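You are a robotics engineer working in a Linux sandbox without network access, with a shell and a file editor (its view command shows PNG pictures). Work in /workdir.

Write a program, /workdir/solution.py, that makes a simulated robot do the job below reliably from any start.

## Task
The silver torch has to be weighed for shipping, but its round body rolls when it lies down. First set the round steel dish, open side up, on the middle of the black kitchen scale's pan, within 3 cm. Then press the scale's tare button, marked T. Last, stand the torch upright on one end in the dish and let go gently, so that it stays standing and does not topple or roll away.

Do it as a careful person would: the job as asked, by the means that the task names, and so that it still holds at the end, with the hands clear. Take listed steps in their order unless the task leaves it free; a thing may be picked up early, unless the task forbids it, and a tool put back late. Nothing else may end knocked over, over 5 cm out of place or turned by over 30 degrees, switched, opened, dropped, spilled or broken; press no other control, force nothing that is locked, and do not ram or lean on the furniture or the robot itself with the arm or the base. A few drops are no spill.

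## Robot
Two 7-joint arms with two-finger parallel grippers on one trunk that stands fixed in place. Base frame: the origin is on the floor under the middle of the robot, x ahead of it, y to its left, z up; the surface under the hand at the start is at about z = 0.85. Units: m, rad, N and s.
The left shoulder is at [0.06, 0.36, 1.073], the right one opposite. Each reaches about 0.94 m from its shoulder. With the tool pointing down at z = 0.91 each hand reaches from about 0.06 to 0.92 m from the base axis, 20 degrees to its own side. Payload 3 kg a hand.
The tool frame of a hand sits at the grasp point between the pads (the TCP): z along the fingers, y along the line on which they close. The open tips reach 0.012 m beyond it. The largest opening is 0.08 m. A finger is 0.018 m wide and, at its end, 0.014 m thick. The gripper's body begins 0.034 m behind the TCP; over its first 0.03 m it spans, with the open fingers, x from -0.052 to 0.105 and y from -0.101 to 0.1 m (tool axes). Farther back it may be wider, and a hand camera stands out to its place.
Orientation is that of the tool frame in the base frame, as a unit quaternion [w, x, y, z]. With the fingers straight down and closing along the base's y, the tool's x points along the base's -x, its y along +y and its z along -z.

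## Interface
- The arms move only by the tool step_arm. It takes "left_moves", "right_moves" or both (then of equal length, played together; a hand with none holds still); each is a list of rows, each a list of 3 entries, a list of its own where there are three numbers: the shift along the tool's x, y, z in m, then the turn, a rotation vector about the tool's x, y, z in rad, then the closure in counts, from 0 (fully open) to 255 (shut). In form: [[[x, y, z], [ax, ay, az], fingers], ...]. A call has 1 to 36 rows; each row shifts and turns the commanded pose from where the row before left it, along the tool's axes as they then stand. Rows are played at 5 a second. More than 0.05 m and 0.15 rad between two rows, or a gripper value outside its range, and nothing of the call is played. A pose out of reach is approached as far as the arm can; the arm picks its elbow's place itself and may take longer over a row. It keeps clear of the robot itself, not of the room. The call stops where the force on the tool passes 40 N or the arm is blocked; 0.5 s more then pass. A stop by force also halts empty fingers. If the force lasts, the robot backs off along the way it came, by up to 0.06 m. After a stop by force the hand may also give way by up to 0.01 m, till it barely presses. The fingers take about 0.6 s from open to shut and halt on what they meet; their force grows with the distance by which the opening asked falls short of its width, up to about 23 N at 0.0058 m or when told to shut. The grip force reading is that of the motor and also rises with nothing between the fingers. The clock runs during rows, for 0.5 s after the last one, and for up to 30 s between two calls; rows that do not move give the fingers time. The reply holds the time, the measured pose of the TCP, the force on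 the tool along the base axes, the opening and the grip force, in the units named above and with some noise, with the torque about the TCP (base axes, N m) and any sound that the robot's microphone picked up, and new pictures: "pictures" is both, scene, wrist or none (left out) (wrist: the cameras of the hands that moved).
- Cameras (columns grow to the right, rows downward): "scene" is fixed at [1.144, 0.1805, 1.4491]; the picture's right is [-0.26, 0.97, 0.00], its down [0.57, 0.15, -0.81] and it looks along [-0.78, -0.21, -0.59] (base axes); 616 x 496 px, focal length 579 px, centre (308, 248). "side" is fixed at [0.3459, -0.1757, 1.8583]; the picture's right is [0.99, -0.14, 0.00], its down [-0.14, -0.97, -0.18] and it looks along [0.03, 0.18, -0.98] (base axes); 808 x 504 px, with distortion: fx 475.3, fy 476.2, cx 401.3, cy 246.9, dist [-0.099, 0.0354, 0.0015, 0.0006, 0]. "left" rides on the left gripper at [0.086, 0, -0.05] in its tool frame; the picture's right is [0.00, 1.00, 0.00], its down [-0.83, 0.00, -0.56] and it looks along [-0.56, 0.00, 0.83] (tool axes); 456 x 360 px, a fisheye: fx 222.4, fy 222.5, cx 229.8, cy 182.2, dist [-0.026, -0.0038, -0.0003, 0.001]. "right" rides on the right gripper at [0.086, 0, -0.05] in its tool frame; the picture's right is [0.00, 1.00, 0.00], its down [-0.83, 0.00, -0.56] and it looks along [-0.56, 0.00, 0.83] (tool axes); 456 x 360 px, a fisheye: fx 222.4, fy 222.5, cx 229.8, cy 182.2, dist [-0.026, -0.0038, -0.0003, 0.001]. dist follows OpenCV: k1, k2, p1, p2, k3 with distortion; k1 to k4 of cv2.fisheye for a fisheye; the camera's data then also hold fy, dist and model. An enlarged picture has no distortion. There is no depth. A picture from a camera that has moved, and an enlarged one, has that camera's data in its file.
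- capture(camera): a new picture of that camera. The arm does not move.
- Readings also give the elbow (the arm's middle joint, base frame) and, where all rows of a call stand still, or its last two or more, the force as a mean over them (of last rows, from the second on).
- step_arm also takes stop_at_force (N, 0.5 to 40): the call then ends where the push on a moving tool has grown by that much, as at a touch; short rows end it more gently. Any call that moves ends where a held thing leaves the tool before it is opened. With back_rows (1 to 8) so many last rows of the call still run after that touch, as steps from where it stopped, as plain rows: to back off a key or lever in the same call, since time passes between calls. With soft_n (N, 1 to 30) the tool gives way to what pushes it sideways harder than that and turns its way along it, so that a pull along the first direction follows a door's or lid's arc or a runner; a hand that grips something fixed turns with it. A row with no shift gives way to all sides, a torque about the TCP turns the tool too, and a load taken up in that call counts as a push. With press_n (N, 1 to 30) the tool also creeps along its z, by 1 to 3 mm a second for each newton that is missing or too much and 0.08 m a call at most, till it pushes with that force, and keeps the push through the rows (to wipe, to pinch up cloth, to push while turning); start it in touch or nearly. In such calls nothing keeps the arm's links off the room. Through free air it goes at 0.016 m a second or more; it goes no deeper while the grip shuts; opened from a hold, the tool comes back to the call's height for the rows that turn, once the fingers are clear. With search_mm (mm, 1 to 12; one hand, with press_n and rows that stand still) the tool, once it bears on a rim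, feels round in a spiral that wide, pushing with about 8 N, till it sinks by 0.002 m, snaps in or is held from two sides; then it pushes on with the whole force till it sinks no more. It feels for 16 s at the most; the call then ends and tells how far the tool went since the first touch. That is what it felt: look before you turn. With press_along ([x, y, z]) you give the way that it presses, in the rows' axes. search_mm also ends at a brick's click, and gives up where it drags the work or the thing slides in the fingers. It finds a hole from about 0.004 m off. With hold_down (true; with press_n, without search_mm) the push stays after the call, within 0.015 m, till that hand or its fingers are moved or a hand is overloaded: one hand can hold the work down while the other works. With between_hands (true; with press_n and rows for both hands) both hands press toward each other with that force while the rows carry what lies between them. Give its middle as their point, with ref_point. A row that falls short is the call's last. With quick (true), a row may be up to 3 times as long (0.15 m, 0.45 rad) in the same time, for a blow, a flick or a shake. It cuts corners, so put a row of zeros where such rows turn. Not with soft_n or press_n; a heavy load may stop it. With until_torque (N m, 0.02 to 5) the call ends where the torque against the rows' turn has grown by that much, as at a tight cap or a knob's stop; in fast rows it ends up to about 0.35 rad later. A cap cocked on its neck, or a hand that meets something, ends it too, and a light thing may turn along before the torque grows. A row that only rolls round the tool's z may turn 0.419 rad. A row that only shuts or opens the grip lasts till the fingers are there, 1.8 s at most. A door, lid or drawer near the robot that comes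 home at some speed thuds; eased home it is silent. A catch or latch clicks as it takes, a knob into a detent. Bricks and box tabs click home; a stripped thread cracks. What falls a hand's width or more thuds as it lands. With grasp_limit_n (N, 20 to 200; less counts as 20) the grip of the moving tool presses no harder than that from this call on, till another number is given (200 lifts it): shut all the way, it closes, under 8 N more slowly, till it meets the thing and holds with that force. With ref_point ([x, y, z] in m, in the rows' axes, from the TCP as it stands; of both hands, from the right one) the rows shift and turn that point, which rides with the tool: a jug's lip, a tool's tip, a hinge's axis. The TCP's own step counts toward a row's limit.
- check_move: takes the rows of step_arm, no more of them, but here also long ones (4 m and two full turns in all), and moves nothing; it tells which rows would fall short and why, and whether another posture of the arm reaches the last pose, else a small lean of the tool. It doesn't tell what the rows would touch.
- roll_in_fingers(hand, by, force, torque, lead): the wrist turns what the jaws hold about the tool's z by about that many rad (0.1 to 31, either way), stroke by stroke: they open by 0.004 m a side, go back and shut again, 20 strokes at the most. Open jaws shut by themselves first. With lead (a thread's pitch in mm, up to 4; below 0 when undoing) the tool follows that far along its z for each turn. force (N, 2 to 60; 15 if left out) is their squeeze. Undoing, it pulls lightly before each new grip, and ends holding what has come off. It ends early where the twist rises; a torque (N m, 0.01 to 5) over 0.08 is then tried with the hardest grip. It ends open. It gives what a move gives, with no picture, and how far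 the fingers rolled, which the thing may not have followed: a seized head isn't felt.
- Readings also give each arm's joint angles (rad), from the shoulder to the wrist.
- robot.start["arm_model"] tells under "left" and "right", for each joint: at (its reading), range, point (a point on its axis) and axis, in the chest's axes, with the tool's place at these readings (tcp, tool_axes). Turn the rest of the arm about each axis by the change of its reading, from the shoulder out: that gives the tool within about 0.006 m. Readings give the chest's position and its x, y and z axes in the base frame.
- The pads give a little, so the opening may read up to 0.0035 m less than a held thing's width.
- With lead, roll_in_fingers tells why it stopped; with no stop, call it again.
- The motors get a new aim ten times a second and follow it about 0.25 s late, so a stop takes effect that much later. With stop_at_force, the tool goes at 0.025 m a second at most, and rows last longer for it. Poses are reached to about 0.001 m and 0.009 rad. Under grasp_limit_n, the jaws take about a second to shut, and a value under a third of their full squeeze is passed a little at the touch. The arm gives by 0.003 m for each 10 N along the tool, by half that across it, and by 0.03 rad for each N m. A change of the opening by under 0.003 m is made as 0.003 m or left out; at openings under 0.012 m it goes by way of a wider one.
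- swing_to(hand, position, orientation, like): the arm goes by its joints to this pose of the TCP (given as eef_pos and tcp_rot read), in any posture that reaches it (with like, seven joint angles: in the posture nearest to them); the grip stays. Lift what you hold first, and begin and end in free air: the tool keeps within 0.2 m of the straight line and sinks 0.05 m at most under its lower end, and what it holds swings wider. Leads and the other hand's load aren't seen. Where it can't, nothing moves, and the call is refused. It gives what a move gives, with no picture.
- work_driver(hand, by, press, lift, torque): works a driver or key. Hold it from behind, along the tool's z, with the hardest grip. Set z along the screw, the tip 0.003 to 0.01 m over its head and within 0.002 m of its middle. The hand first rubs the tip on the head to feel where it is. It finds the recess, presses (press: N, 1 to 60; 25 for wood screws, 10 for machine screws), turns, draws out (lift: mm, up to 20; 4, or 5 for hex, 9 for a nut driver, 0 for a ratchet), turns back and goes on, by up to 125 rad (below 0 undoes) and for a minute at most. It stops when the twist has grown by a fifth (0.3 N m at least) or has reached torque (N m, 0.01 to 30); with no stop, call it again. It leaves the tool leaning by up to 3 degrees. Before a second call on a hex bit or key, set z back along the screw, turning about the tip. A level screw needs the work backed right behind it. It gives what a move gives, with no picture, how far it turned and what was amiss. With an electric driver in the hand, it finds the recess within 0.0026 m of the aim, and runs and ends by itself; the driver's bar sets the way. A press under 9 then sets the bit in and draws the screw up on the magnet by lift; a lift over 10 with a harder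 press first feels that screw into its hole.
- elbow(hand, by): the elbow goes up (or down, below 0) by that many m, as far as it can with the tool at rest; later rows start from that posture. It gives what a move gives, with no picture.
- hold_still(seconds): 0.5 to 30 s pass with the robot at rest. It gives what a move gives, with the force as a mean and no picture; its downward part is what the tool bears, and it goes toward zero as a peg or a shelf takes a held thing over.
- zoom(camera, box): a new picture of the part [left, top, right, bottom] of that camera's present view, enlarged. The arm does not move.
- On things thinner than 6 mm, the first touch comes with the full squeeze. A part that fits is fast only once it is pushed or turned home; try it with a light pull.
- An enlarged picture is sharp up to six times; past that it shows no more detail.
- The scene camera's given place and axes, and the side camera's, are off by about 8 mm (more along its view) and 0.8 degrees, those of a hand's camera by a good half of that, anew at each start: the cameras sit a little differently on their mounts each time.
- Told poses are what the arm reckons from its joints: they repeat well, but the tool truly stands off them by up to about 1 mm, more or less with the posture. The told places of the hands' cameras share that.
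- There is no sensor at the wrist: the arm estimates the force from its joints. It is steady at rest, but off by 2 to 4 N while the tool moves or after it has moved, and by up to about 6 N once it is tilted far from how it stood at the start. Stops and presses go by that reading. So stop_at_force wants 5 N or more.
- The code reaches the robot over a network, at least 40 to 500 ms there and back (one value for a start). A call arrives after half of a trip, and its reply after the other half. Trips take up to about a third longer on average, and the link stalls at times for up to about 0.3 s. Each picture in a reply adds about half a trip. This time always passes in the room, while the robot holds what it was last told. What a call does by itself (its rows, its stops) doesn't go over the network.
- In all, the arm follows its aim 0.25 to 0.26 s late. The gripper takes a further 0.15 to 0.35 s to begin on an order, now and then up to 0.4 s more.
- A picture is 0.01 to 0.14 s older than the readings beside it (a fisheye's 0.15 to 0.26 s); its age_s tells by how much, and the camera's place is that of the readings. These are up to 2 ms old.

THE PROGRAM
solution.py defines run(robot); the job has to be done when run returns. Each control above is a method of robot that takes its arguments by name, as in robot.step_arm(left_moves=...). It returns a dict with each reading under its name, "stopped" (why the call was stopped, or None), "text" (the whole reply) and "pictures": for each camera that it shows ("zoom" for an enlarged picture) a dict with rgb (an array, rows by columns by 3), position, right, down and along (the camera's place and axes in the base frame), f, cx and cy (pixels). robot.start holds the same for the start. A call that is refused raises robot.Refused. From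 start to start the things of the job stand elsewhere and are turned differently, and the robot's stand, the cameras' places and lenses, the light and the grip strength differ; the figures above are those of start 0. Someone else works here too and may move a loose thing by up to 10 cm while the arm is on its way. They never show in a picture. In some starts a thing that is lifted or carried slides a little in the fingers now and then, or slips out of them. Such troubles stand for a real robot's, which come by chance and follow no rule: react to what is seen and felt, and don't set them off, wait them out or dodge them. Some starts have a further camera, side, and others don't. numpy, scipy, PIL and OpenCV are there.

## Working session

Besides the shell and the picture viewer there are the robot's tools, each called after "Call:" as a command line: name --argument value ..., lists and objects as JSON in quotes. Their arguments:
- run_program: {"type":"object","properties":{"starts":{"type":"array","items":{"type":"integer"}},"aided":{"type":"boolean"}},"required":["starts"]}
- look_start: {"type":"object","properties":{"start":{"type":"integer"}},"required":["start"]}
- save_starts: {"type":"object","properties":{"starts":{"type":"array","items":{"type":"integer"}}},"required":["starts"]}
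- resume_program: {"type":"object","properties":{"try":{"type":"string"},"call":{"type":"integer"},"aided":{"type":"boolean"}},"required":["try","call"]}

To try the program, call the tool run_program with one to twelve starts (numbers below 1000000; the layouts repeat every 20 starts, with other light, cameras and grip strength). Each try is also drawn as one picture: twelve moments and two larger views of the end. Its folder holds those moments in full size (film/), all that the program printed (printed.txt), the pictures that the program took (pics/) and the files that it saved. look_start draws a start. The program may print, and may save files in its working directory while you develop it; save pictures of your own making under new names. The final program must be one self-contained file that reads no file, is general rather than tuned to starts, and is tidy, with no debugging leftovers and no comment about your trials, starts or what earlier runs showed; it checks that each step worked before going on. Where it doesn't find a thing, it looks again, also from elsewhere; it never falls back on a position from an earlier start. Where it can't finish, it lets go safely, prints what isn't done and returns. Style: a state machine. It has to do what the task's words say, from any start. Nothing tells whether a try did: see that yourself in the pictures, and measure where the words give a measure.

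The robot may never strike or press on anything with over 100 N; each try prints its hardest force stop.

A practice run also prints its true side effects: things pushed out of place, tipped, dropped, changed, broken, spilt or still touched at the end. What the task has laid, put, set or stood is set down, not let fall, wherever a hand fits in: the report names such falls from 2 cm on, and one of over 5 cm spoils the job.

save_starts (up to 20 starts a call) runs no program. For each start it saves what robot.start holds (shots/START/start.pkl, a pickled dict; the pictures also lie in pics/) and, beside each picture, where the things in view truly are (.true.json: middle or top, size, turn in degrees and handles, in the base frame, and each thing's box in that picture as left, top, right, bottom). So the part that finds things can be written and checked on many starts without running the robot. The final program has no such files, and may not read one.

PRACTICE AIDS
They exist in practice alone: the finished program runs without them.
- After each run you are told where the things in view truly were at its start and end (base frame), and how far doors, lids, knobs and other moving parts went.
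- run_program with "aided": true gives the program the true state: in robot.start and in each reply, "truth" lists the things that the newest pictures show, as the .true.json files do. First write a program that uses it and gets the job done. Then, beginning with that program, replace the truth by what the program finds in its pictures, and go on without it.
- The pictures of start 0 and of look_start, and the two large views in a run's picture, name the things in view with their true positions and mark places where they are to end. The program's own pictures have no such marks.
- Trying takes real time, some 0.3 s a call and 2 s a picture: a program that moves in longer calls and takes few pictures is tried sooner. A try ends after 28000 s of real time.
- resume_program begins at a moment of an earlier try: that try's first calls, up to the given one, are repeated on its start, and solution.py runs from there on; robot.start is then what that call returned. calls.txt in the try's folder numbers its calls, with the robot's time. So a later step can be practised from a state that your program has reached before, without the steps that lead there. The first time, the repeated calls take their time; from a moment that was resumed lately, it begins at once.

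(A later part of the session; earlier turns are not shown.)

View /tmp/x.png

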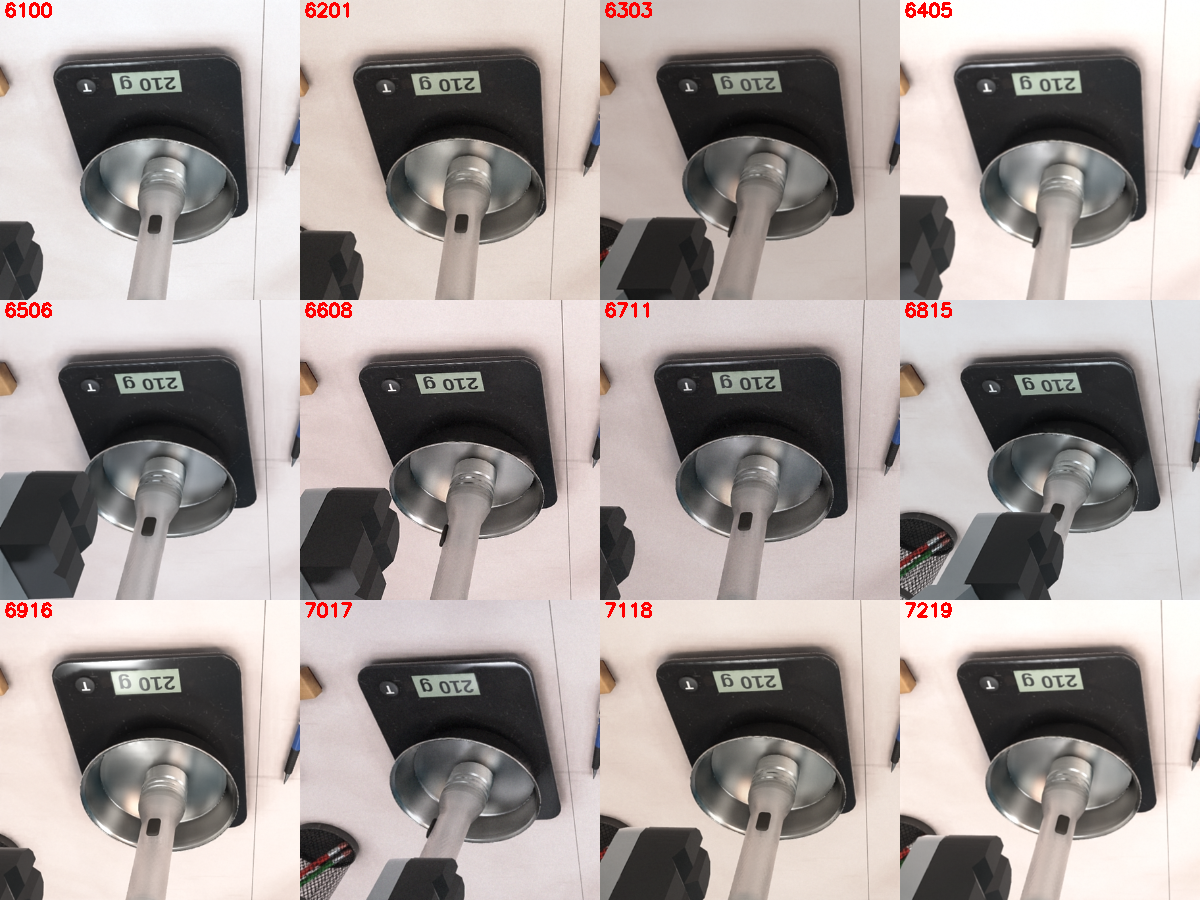

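View /tmp/y.png

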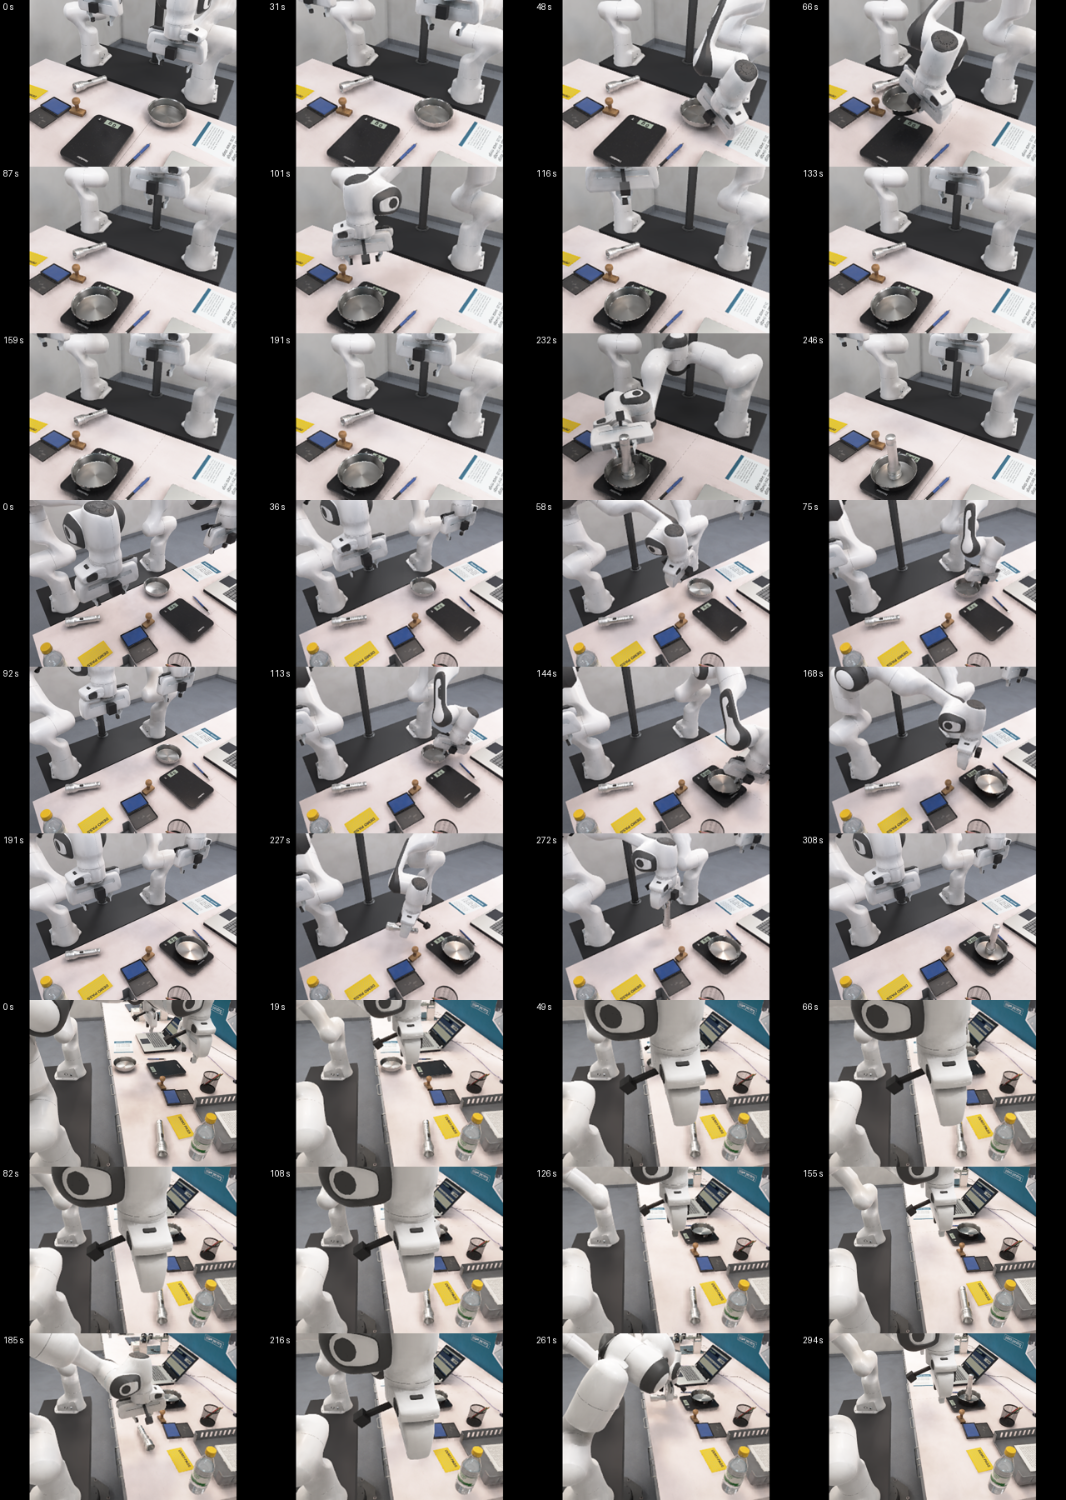

